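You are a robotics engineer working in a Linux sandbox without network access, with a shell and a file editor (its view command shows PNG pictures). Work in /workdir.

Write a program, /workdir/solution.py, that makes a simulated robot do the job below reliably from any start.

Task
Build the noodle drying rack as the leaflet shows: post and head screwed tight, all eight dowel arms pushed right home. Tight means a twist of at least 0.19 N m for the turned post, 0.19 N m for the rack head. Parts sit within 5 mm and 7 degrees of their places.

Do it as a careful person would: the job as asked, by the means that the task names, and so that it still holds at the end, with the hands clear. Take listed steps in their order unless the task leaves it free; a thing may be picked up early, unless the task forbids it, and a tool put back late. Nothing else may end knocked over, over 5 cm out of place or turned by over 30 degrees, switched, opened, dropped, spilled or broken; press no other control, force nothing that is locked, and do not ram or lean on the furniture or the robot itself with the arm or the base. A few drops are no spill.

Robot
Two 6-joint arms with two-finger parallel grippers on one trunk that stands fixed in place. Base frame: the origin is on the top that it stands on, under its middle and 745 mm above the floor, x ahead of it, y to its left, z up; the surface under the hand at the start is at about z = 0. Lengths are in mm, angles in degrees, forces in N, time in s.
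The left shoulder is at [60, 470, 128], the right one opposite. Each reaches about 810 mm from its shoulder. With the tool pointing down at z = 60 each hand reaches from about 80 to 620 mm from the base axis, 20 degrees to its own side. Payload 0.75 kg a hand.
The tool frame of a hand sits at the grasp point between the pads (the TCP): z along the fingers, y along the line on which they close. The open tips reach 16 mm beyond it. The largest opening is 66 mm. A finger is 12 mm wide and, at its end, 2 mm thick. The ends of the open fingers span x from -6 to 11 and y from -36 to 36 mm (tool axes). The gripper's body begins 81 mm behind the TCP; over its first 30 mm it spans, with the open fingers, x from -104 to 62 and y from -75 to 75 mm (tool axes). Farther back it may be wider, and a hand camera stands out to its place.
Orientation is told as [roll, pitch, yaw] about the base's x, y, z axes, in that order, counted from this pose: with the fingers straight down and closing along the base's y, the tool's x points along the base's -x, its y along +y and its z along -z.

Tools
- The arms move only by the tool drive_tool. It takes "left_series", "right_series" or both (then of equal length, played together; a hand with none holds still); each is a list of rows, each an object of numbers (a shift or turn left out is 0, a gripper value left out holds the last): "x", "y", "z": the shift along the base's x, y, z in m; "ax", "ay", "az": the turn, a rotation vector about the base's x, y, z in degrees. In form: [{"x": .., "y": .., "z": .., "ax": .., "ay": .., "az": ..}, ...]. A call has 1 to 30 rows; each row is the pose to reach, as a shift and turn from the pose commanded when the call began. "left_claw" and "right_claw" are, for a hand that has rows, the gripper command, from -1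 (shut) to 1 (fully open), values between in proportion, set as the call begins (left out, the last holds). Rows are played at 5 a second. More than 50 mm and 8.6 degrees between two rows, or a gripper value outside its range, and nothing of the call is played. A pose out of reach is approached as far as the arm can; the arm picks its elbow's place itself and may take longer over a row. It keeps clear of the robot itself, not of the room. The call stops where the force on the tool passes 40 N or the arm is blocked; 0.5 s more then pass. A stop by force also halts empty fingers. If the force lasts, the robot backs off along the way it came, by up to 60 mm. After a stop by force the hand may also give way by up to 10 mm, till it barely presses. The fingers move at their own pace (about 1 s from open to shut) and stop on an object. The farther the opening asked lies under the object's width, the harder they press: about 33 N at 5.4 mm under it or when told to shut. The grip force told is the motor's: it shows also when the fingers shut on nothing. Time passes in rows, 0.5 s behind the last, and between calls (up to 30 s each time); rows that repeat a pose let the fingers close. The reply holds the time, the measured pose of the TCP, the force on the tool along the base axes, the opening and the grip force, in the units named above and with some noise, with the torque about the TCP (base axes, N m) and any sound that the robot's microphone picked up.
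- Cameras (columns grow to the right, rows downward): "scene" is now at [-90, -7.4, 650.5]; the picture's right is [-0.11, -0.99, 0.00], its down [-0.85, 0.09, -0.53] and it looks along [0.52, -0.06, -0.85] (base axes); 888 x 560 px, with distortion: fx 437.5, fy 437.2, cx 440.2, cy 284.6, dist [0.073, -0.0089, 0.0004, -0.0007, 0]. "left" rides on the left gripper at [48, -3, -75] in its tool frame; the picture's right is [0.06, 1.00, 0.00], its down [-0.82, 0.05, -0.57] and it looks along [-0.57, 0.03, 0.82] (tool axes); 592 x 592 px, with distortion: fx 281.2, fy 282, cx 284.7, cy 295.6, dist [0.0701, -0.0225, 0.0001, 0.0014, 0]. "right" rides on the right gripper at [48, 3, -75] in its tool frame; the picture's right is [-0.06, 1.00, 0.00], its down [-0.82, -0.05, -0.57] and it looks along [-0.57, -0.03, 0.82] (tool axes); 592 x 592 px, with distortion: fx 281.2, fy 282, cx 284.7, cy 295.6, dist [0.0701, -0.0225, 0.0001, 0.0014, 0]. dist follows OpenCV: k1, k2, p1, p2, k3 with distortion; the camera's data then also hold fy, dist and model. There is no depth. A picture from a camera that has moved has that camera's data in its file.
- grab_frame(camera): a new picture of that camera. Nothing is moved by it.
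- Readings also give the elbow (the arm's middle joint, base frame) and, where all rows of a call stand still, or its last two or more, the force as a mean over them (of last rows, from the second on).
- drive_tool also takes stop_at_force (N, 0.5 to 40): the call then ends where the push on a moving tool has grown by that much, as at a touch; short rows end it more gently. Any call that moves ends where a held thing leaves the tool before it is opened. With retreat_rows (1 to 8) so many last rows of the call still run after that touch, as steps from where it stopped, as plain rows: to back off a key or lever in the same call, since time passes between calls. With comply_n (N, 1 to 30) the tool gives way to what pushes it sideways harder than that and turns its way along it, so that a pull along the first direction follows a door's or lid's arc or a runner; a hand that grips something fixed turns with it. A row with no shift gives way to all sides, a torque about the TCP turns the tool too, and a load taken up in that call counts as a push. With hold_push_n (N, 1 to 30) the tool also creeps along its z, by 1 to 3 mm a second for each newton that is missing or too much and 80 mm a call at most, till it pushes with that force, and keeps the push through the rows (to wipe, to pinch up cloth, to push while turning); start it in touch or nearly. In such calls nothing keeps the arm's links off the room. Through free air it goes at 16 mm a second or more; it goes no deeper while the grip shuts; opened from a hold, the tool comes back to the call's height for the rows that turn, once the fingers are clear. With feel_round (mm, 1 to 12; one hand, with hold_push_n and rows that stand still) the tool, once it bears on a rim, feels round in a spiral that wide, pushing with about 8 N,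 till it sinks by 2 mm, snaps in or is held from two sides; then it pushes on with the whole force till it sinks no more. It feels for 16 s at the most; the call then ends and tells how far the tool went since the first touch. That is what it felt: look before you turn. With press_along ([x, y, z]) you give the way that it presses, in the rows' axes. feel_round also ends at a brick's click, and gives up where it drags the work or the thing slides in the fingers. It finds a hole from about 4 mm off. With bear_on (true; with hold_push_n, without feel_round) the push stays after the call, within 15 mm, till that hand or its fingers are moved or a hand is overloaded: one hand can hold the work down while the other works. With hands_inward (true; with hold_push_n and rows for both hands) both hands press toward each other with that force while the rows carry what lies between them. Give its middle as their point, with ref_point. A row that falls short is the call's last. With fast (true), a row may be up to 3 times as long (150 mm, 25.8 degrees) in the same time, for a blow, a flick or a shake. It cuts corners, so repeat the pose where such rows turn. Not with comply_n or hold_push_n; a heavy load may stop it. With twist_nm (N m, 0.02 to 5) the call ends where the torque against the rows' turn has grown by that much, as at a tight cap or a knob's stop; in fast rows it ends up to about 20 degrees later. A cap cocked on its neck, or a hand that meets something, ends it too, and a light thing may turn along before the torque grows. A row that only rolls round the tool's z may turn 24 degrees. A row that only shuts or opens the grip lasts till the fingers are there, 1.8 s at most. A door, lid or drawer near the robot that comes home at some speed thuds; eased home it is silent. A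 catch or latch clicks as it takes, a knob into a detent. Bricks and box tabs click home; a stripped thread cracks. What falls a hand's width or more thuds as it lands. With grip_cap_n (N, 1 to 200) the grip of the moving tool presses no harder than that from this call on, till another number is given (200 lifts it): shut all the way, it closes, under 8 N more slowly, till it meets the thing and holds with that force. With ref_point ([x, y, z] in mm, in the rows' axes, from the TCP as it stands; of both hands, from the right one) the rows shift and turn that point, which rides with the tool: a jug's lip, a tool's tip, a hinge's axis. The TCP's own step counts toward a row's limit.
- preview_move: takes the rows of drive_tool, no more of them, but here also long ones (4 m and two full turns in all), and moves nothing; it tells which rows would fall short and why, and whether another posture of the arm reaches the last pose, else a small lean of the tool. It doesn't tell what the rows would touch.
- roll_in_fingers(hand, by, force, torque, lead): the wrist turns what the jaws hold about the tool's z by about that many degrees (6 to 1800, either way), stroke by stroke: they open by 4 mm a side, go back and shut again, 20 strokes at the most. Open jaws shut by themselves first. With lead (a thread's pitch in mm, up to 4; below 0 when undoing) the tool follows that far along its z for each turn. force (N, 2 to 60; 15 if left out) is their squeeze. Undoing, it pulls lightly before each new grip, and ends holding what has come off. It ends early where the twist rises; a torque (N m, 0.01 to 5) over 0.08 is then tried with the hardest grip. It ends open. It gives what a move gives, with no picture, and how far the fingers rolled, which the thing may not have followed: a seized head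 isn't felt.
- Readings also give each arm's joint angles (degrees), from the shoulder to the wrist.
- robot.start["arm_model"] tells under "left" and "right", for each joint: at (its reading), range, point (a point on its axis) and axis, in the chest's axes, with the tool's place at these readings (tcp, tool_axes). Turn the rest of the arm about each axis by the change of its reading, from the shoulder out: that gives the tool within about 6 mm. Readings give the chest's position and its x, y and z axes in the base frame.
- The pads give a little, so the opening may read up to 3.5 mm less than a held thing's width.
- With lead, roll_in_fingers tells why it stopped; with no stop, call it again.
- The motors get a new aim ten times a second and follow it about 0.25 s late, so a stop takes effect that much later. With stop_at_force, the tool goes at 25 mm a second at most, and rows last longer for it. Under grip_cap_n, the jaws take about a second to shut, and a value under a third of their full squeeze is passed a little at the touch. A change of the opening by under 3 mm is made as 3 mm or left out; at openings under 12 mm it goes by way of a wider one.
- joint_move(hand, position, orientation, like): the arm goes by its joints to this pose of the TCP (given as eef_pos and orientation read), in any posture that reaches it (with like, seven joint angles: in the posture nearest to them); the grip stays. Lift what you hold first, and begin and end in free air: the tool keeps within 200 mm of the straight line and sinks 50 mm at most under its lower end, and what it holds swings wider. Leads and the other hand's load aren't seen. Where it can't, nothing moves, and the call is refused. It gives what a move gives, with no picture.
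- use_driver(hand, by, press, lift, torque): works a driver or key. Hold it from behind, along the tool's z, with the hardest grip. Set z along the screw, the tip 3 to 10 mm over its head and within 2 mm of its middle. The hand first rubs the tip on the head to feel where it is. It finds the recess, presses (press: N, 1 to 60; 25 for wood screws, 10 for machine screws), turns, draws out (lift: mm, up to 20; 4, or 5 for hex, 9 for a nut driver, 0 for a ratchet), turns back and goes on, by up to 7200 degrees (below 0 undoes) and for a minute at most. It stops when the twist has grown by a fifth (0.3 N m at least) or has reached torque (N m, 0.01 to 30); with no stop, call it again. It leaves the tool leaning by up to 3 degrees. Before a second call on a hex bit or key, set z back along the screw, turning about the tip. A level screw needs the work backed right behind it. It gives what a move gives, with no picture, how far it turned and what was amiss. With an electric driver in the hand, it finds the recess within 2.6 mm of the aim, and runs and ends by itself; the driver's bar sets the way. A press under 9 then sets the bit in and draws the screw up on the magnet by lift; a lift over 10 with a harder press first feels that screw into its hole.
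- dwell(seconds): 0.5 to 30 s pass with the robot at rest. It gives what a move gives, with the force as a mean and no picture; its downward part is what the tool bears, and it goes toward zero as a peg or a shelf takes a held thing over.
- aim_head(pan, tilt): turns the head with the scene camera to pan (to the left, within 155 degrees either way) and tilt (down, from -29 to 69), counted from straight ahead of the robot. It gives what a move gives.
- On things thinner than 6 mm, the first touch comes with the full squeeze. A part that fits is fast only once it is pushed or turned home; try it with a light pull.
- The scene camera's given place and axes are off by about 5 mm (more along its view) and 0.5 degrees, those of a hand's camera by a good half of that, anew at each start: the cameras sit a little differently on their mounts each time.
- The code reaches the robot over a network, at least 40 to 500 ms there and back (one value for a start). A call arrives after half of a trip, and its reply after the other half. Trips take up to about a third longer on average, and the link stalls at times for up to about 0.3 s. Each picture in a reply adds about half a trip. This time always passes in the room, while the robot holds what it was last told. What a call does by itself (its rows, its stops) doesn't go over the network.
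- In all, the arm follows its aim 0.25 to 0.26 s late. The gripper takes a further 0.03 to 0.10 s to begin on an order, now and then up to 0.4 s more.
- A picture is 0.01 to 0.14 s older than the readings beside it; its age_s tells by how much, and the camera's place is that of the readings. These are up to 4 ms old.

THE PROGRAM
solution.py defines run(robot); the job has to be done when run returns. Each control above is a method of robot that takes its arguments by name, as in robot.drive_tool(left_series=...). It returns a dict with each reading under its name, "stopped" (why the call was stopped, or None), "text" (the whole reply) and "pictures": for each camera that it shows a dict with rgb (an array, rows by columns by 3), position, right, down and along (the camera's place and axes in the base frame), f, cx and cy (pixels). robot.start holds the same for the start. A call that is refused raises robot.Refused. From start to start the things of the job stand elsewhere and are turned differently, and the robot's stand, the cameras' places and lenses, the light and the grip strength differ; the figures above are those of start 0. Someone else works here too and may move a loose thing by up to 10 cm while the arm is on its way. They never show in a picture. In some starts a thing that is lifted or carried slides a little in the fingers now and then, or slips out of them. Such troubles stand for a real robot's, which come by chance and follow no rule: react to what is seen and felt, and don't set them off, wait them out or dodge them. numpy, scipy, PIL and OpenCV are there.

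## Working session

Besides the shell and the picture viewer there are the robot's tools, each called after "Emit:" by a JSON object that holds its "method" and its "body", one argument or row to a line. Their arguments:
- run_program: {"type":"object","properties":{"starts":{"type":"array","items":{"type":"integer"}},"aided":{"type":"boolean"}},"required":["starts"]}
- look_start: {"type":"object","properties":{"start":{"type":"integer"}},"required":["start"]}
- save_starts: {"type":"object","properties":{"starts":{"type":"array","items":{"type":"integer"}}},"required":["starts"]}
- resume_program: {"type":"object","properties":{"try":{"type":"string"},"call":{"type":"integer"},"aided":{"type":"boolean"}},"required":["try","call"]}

Start 0 reads:
time_s: 0.0
left_eef_pos: [339.6, 95.9, 259.7]
left_orientation: [0.7, 0.5, -0.3]
left_wrist_force: [-0.3, 1.0, -1.0]
left_torque: [-0.07, -0.01, -0.01]
left_width: 66.0
left_grip_force: 0.1
left_joint angles: [53.2, 25.4, 0.0, 47.9, 0.0, 107.6, 52.9]
left_elbow: [169.1, 324.1, 372.9]
right_eef_pos: [343.1, -288.3, 265.3]
right_orientation: [-0.4, 0.6, 0.1]
right_wrist_force: [-0.2, 0.2, -0.5]
right_torque: [0.04, 0.02, -0.02]
right_width: 66.0
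right_grip_force: 0.1
right_joint angles: [32.7, -3.5, 0.0, 87.0, 0.0, 97.2, 32.5]
right_elbow: [93.8, -448.1, 431.0]
chest position: [0.1, -0.1, 128.1]
chest axes: [[1.0, -0.0004, 0.0], [0.0004, 1.0, 0.0], [0.0, 0.0, 1.0]]
head pan, tilt: [-6.1, 58.3]
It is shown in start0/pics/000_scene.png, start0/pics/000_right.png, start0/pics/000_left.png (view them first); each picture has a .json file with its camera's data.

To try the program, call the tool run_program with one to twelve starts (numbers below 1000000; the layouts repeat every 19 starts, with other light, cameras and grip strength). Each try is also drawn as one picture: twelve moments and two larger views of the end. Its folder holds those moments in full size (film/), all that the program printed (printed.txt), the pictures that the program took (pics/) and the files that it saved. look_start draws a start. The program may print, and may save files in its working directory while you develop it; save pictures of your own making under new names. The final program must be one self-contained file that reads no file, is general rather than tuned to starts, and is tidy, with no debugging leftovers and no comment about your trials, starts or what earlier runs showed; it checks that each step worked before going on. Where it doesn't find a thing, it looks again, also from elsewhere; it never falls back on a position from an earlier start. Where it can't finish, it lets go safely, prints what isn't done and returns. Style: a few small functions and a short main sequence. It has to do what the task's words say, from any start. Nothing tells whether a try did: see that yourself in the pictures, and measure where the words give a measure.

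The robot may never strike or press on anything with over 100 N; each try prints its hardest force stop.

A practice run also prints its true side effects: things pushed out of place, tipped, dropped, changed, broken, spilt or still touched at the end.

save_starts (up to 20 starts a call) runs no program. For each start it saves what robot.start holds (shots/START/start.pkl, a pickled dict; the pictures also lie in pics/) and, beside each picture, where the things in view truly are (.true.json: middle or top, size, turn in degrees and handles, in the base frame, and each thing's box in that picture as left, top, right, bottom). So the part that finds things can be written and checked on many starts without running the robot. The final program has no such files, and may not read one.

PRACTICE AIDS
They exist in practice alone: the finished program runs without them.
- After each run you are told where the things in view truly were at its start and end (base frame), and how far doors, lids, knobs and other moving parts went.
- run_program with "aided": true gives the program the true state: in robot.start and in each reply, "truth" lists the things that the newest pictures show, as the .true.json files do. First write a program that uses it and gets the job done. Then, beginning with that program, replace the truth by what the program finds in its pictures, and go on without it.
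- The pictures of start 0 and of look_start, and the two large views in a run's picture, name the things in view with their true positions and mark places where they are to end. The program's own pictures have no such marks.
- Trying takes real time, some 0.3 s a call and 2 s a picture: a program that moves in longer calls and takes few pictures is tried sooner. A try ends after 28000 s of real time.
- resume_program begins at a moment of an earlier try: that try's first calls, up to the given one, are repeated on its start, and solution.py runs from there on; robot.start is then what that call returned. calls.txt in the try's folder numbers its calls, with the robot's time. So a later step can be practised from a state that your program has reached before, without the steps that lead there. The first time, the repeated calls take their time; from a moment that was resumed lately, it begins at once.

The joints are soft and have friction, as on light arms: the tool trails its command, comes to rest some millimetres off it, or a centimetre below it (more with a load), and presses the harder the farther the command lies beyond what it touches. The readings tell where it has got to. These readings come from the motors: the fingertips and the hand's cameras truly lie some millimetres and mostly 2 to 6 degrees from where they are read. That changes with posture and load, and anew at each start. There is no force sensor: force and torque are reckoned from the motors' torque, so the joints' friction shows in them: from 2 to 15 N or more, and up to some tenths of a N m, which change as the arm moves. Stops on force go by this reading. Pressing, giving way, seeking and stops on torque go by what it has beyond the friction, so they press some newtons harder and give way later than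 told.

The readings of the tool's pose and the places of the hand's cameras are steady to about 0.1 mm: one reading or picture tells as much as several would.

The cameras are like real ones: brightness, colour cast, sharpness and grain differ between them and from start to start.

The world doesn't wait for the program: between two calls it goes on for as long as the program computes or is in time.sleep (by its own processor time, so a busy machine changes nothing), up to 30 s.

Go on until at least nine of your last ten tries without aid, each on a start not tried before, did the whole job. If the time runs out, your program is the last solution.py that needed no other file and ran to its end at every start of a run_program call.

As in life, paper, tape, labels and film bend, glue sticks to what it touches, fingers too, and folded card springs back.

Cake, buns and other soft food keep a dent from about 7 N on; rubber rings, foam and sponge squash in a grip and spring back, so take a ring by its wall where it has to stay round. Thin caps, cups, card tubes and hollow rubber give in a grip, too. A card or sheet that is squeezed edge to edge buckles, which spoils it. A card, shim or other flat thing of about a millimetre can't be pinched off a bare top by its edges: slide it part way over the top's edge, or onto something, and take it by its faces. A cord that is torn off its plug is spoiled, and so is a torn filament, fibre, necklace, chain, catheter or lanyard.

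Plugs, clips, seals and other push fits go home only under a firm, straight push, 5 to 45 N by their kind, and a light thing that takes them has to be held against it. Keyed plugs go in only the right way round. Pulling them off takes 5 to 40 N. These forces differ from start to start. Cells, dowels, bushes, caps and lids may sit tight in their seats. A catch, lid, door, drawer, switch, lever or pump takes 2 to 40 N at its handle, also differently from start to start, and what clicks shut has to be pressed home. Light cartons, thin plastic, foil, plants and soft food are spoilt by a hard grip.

```bash
cd /workdir; ls -laR . | head -50; cat start0/pics/*.json; nproc; free -g; python3 -c "import cv2, scipy, numpy; print(cv2.__version__, scipy.__version__, numpy.__version__)"; pip list 2>/dev/null
```

```text
.:
total 16
drwxr-xr-x  4 agent agent 4096 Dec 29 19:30 .
drwxr-xr-x 22 root  root  4096 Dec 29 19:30 ..
drwxr-xr-x  2 agent agent 4096 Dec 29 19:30 pics
drwxr-xr-x  3 agent agent 4096 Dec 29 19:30 start0

./pics:
total 8
drwxr-xr-x 2 agent agent 4096 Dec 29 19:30 .
drwxr-xr-x 4 agent agent 4096 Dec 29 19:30 ..

./start0:
total 12
drwxr-xr-x 3 agent agent 4096 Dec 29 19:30 .
drwxr-xr-x 4 agent agent 4096 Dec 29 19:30 ..
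drwxr-xr-x 2 agent agent 4096 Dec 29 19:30 pics

./start0/pics:
total 1616
drwxr-xr-x 2 agent agent   4096 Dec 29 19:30 .
drwxr-xr-x 3 agent agent   4096 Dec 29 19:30 ..
-rw-r--r-- 1 agent agent    272 Jan  1  1970 000_left.json
-rw-r--r-- 1 agent agent 478519 Jan  1  1970 000_left.png
-rw-r--r-- 1 agent agent    275 Jan  1  1970 000_right.json
-rw-r--r-- 1 agent agent 505242 Jan  1  1970 000_right.png
-rw-r--r-- 1 agent agent    272 Jan  1  1970 000_scene.json
-rw-r--r-- 1 agent agent 644497 Jan  1  1970 000_scene.png
{"position": [293.1, 93.2, 336.0], "right": [-0.0546, 0.9984, 0.0138], "down": [0.8224, 0.0371, 0.5676], "along": [0.5662, 0.0424, -0.8232], "f": 281.2, "cx": 284.7, "cy": 295.6, "fy": 282.0, "dist": [0.0701, -0.0225, 0.0001, 0.0014, 0], "model": "radial", "age_s": 0.045}{"position": [295.8, -284.3, 341.0], "right": [0.0574, 0.9983, -0.0068], "down": [0.823, -0.0435, 0.5663], "along": [0.5652, -0.0381, -0.8241], "f": 281.2, "cx": 284.7, "cy": 295.6, "fy": 282.0, "dist": [0.0701, -0.0225, 0.0001, 0.0014, 0], "model": "radial", "age_s": 0.029}{"position": [-90.0, -7.4, 650.5], "right": [-0.1065, -0.9943, 0.0], "down": [-0.8462, 0.0906, -0.5251], "along": [0.5221, -0.0559, -0.851], "f": 437.5, "cx": 440.2, "cy": 284.6, "fy": 437.2, "dist": [0.073, -0.0089, 0.0004, -0.0007, 0], "model": "radial", "age_s": 0.029}2
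               total        used        free      shared  buff/cache   available
Mem:               3           0           3           0           0           3
Swap:              0           0           0
4.12.0 1.16.1 2.3.5
```

View /workdir/start0/pics/000_scene.png

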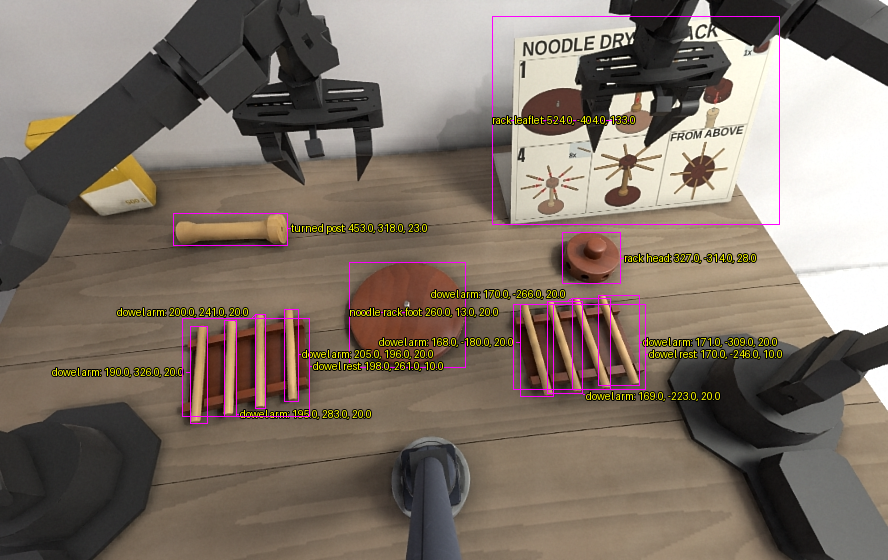

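View /workdir/start0/pics/000_right.png

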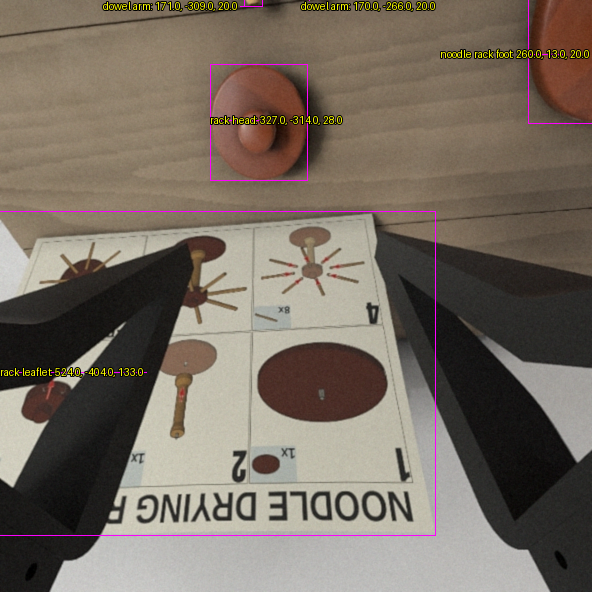

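View /workdir/start0/pics/000_left.png

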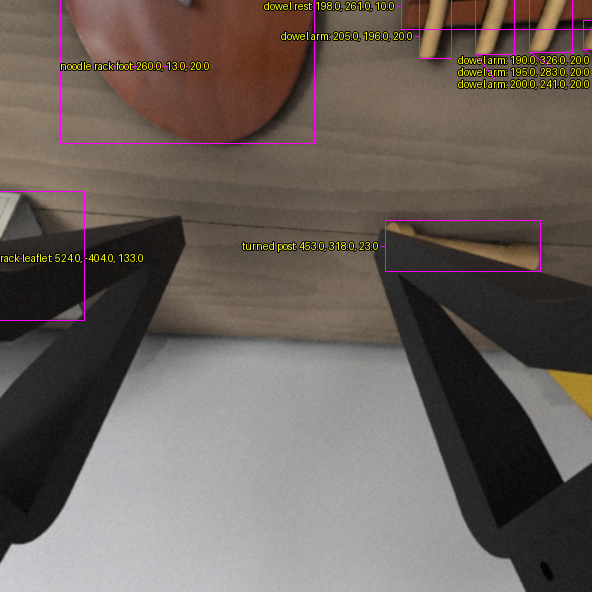

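Emit:
{"method": "save_starts", "body": {
  "starts": [0,1,2,3,4,5,6,7,8,9,10,11,12,13,14,15,16,17,18]
}}

```text
shots/0: start.pkl, pics/000_scene.true.json, pics/000_right.true.json, pics/000_left.true.json
shots/1: start.pkl, pics/000_scene.true.json, pics/000_right.true.json, pics/000_left.true.json
shots/2: start.pkl, pics/000_scene.true.json, pics/000_right.true.json, pics/000_left.true.json
shots/3: start.pkl, pics/000_scene.true.json, pics/000_right.true.json, pics/000_left.true.json
shots/4: start.pkl, pics/000_scene.true.json, pics/000_right.true.json, pics/000_left.true.json
shots/5: start.pkl, pics/000_scene.true.json, pics/000_right.true.json, pics/000_left.true.json
shots/6: start.pkl, pics/000_scene.true.json, pics/000_right.true.json, pics/000_left.true.json
shots/7: start.pkl, pics/000_scene.true.json, pics/000_right.true.json, pics/000_left.true.json
shots/8: start.pkl, pics/000_scene.true.json, pics/000_right.true.json, pics/000_left.true.json
shots/9: start.pkl, pics/000_scene.true.json, pics/000_right.true.json, pics/000_left.true.json
shots/10: start.pkl, pics/000_scene.true.json, pics/000_right.true.json, pics/000_left.true.json
shots/11: start.pkl, pics/000_scene.true.json, pics/000_right.true.json, pics/000_left.true.json
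shots/12: start.pkl, pics/000_scene.true.json, pics/000_right.true.json, pics/000_left.true.json
shots/13: start.pkl, pics/000_scene.true.json, pics/000_right.true.json, pics/000_left.true.json
shots/14: start.pkl, pics/000_scene.true.json, pics/000_right.true.json, pics/000_left.true.json
shots/15: start.pkl, pics/000_scene.true.json, pics/000_right.true.json, pics/000_left.true.json
shots/16: start.pkl, pics/000_scene.true.json, pics/000_right.true.json, pics/000_left.true.json
shots/17: start.pkl, pics/000_scene.true.json, pics/000_right.true.json, pics/000_left.true.json
shots/18: start.pkl, pics/000_scene.true.json, pics/000_right.true.json, pics/000_left.true.json
```

```bash
cd /workdir; ls -R shots/0; cat shots/0/pics/000_scene.true.json; python3 -c "
import pickle
d=pickle.load(open('shots/0/start.pkl','rb'))
for k,v in d.items():
    if k=='pictures':
        for c,p in v.items():
            print(c,{a:(b if a!='rgb' else b.shape) for a,b in p.items()})
    else: print(k,repr(v))
"
```

```text
shots/0:
pics
start.pkl

shots/0/pics:
000_left.json
000_left.png
000_left.true.json
000_right.json
000_right.png
000_right.true.json
000_scene.json
000_scene.png
000_scene.true.json
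{"time_s": 0.0, "things": [{"name": "noodle rack foot", "centre": [260.0, 13.0, 20.0], "size": [190.0, 190.0, 40.0], "yaw": 165.0, "tilt": 0, "foot_top_z": [0.0, 40.0], "box": [349, 262, 465, 367]}, {"name": "dowel arm", "centre": [190.0, 326.0, 20.0], "size": [150.0, 12.0, 12.0], "yaw": 6.0, "tilt": 10, "foot_top_z": [13.0, 27.0], "box": [190, 326, 207, 423]}, {"name": "dowel arm", "centre": [195.0, 283.0, 20.0], "size": [150.0, 12.0, 12.0], "yaw": 6.0, "tilt": 10, "foot_top_z": [13.0, 27.0], "box": [224, 320, 236, 416]}, {"name": "dowel arm", "centre": [200.0, 241.0, 20.0], "size": [150.0, 12.0, 12.0], "yaw": 6.0, "tilt": 10, "foot_top_z": [13.0, 27.0], "box": [255, 314, 265, 408]}, {"name": "dowel arm", "centre": [205.0, 196.0, 20.0], "size": [150.0, 12.0, 12.0], "yaw": 6.0, "tilt": 10, "foot_top_z": [13.0, 27.0], "box": [284, 309, 298, 401]}, {"name": "dowel arm", "centre": [168.0, -180.0, 20.0], "size": [150.0, 12.0, 12.0], "yaw": 1.0, "tilt": 10, "foot_top_z": [13.0, 27.0], "box": [520, 304, 553, 396]}, {"name": "dowel arm", "centre": [169.0, -223.0, 20.0], "size": [150.0, 12.0, 12.0], "yaw": 1.0, "tilt": 10, "foot_top_z": [13.0, 27.0], "box": [547, 301, 582, 393]}, {"name": "dowel arm", "centre": [170.0, -266.0, 20.0], "size": [150.0, 12.0, 12.0], "yaw": 1.0, "tilt": 10, "foot_top_z": [13.0, 27.0], "box": [572, 298, 610, 389]}, {"name": "dowel arm", "centre": [171.0, -309.0, 20.0], "size": [150.0, 12.0, 12.0], "yaw": 1.0, "tilt": 10, "foot_top_z": [13.0, 27.0], "box": [598, 295, 639, 385]}, {"name": "turned post", "centre": [453.0, 318.0, 23.0], "size": [52.0, 52.0, 189.0], "yaw": 85.0, "tilt": 92, "foot_top_z": [-7.0, 53.0], "box": [173, 213, 287, 245]}, {"name": "rack head", "centre": [327.0, -314.0, 28.0], "size": [90.0, 90.0, 55.0], "yaw": -118.0, "tilt": 0, "foot_top_z":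 [0.0, 55.0], "box": [562, 232, 620, 283]}, {"name": "rack leaflet", "centre": [524.0, -404.0, 133.0], "size": [420.0, 193.0, 265.0], "yaw": -90.0, "tilt": 0, "foot_top_z": [0.0, 265.0], "box": [492, 16, 779, 224]}, {"name": "dowel rest", "centre": [170.0, -246.0, 10.0], "size": [170.0, 112.0, 20.0], "yaw": -89.0, "tilt": 0, "foot_top_z": [0.0, 20.0], "box": [513, 304, 645, 389]}, {"name": "dowel rest", "centre": [198.0, 261.0, 10.0], "size": [170.0, 112.0, 20.0], "yaw": -84.0, "tilt": 0, "foot_top_z": [0.0, 20.0], "box": [182, 318, 309, 416]}]}stopped None
text 'time_s: 0.0\nleft_eef_pos: [339.6, 95.9, 259.7]\nleft_orientation: [0.7, 0.5, -0.3]\nleft_wrist_force: [-0.3, 1.0, -1.0]\nleft_torque: [-0.07, -0.01, -0.01]\nleft_width: 66.0\nleft_grip_force: 0.1\nleft_joint angles: [53.2, 25.4, 0.0, 47.9, 0.0, 107.6, 52.9]\nleft_elbow: [169.1, 324.1, 372.9]\nright_eef_pos: [343.1, -288.3, 265.3]\nright_orientation: [-0.4, 0.6, 0.1]\nright_wrist_force: [-0.2, 0.2, -0.5]\nright_torque: [0.04, 0.02, -0.02]\nright_width: 66.0\nright_grip_force: 0.1\nright_joint angles: [32.7, -3.5, 0.0, 87.0, 0.0, 97.2, 32.5]\nright_elbow: [93.8, -448.1, 431.0]\nchest position: [0.1, -0.1, 128.1]\nchest axes: [[1.0, -0.0004, 0.0], [0.0004, 1.0, 0.0], [0.0, 0.0, 1.0]]\nhead pan, tilt: [-6.1, 58.3]'
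time_s 0.0
left_eef_pos [339.6, 95.9, 259.7]
left_orientation [0.7, 0.5, -0.3]
left_wrist_force [-0.3, 1.0, -1.0]
left_torque [-0.07, -0.01, -0.01]
left_width 66.0
left_grip_force 0.1
left_joint angles [53.2, 25.4, 0.0, 47.9, 0.0, 107.6, 52.9]
left_elbow [169.1, 324.1, 372.9]
right_eef_pos [343.1, -288.3, 265.3]
right_orientation [-0.4, 0.6, 0.1]
right_wrist_force [-0.2, 0.2, -0.5]
right_torque [0.04, 0.02, -0.02]
right_width 66.0
right_grip_force 0.1
right_joint angles [32.7, -3.5, 0.0, 87.0, 0.0, 97.2, 32.5]
right_elbow [93.8, -448.1, 431.0]
chest position [0.1, -0.1, 128.1]
chest axes [[1.0, -0.0004, 0.0], [0.0004, 1.0, 0.0], [0.0, 0.0, 1.0]]
head pan, tilt [-6.1, 58.3]
scene {'position': array([-90. ,  -7.4, 650.5]), 'right': array([-0.1065, -0.9943,  0.    ]), 'down': array([-0.8462,  0.0906, -0.5251]), 'along': array([ 0.5221, -0.0559, -0.851 ]), 'f': 437.5, 'cx': 440.2, 'cy': 284.6, 'fy': 437.2, 'dist': array([ 0.073 , -0.0089,  0.0004, -0.0007,  0.    ]), 'model': 'radial', 'age_s': 0.029, 'rgb': (560, 888, 3)}
right {'position': array([ 295.8, -284.3,  341. ]), 'right': array([ 0.0574,  0.9983, -0.0068]), 'down': array([ 0.823 , -0.0435,  0.5663]), 'along': array([ 0.5652, -0.0381, -0.8241]), 'f': 281.2, 'cx': 284.7, 'cy': 295.6, 'fy': 282.0, 'dist': array([ 0.0701, -0.0225,  0.0001,  0.0014,  0.    ]), 'model': 'radial', 'age_s': 0.029, 'rgb': (592, 592, 3)}
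left {'position': array([293.1,  93.2, 336. ]), 'right': array([-0.0546,  0.9984,  0.0138]), 'down': array([0.8224, 0.0371, 0.5676]), 'along': array([ 0.5662,  0.0424, -0.8232]), 'f': 281.2, 'cx': 284.7, 'cy': 295.6, 'fy': 282.0, 'dist': array([ 0.0701, -0.0225,  0.0001,  0.0014,  0.    ]), 'model': 'radial', 'age_s': 0.045, 'rgb': (592, 592, 3)}
arm_model {'left': {'at': [53.22, 25.44, 0.0, 47.9, 0.04, 107.56, 52.92], 'range': [[-175.0, 175.0], [-104.0, 70.0], [0.0, 0.0], [2.0, 178.0], [-175.0, 175.0], [-105.0, 126.0], [-175.0, 175.0]], 'point': [[60.0, 470.0, -48.0], [60.0, 470.0, 0.0], [60.0, 470.0, 0.0], [169.4, 323.7, 245.4], [284.1, 170.2, 302.7], [341.5, 93.5, 331.3], [340.4, 94.8, 226.6]], 'axis': [[0.0, 0.0, -1.0], [0.8009, 0.5987, 0.0], [0.0, 0.0, 0.0], [0.8009, 0.5987, 0.0], [-0.5736, 0.7673, -0.2866], [0.8011, 0.5986, -0.0007], [0.0101, -0.0122, 0.9999]], 'slides': [False, False, False, False, False, False, False], 'tcp': [339.5, 95.9, 131.6], 'tool_axes': [[-0.9999, 0.0047, 0.0093], [0.0048, 0.9999, 0.0122], [-0.0093, 0.0122, -0.9999]]}, 'right': {'at': [32.69, -3.52, 0.0, 87.05, 0.03, 97.24, 32.48], 'range': [[-175.0, 175.0], [-104.0, 70.0], [0.0, 0.0], [2.0, 178.0], [-175.0, 175.0], [-105.0, 126.0], [-175.0, 175.0]], 'point': [[60.0, -470.0, -48.0], [60.0, -470.0, 0.0], [60.0, -470.0, 0.0], [94.5, -447.9, 303.1], [261.8, -340.5, 325.7], [345.4, -286.9, 337.0], [344.2, -287.6, 232.2]], 'axis': [[0.0, 0.0, 1.0], [-0.5401, 0.8416, 0.0], [0.0, 0.0, 0.0], [-0.5401, 0.8416, 0.0], [0.8362, 0.5366, 0.1128], [-0.5401, 0.8416, 0.0004], [-0.0114, -0.0068, -0.9999]], 'slides': [False, False, False, False, False, False, False], 'tcp': [343.2, -288.2, 137.2], 'tool_axes': [[-0.9999, -0.0028, 0.0106], [-0.0029, 1.0, -0.0067], [-0.0106, -0.0068, -0.9999]]}}
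```

```bash
cd /workdir; mkdir -p v; python3 -c "
from PIL import Image
import glob
for g in range(0,19,6):
    im=Image.new('RGB',(888*2,560*3))
    for i in range(6):
        s=g+i
        if s>18: break
        im.paste(Image.open(f'shots/{s}/pics/000_scene.png'),((i%2)*888,(i//2)*560))
    im.save(f'v/m{g}.png')
"
```

```text
(no output)
```

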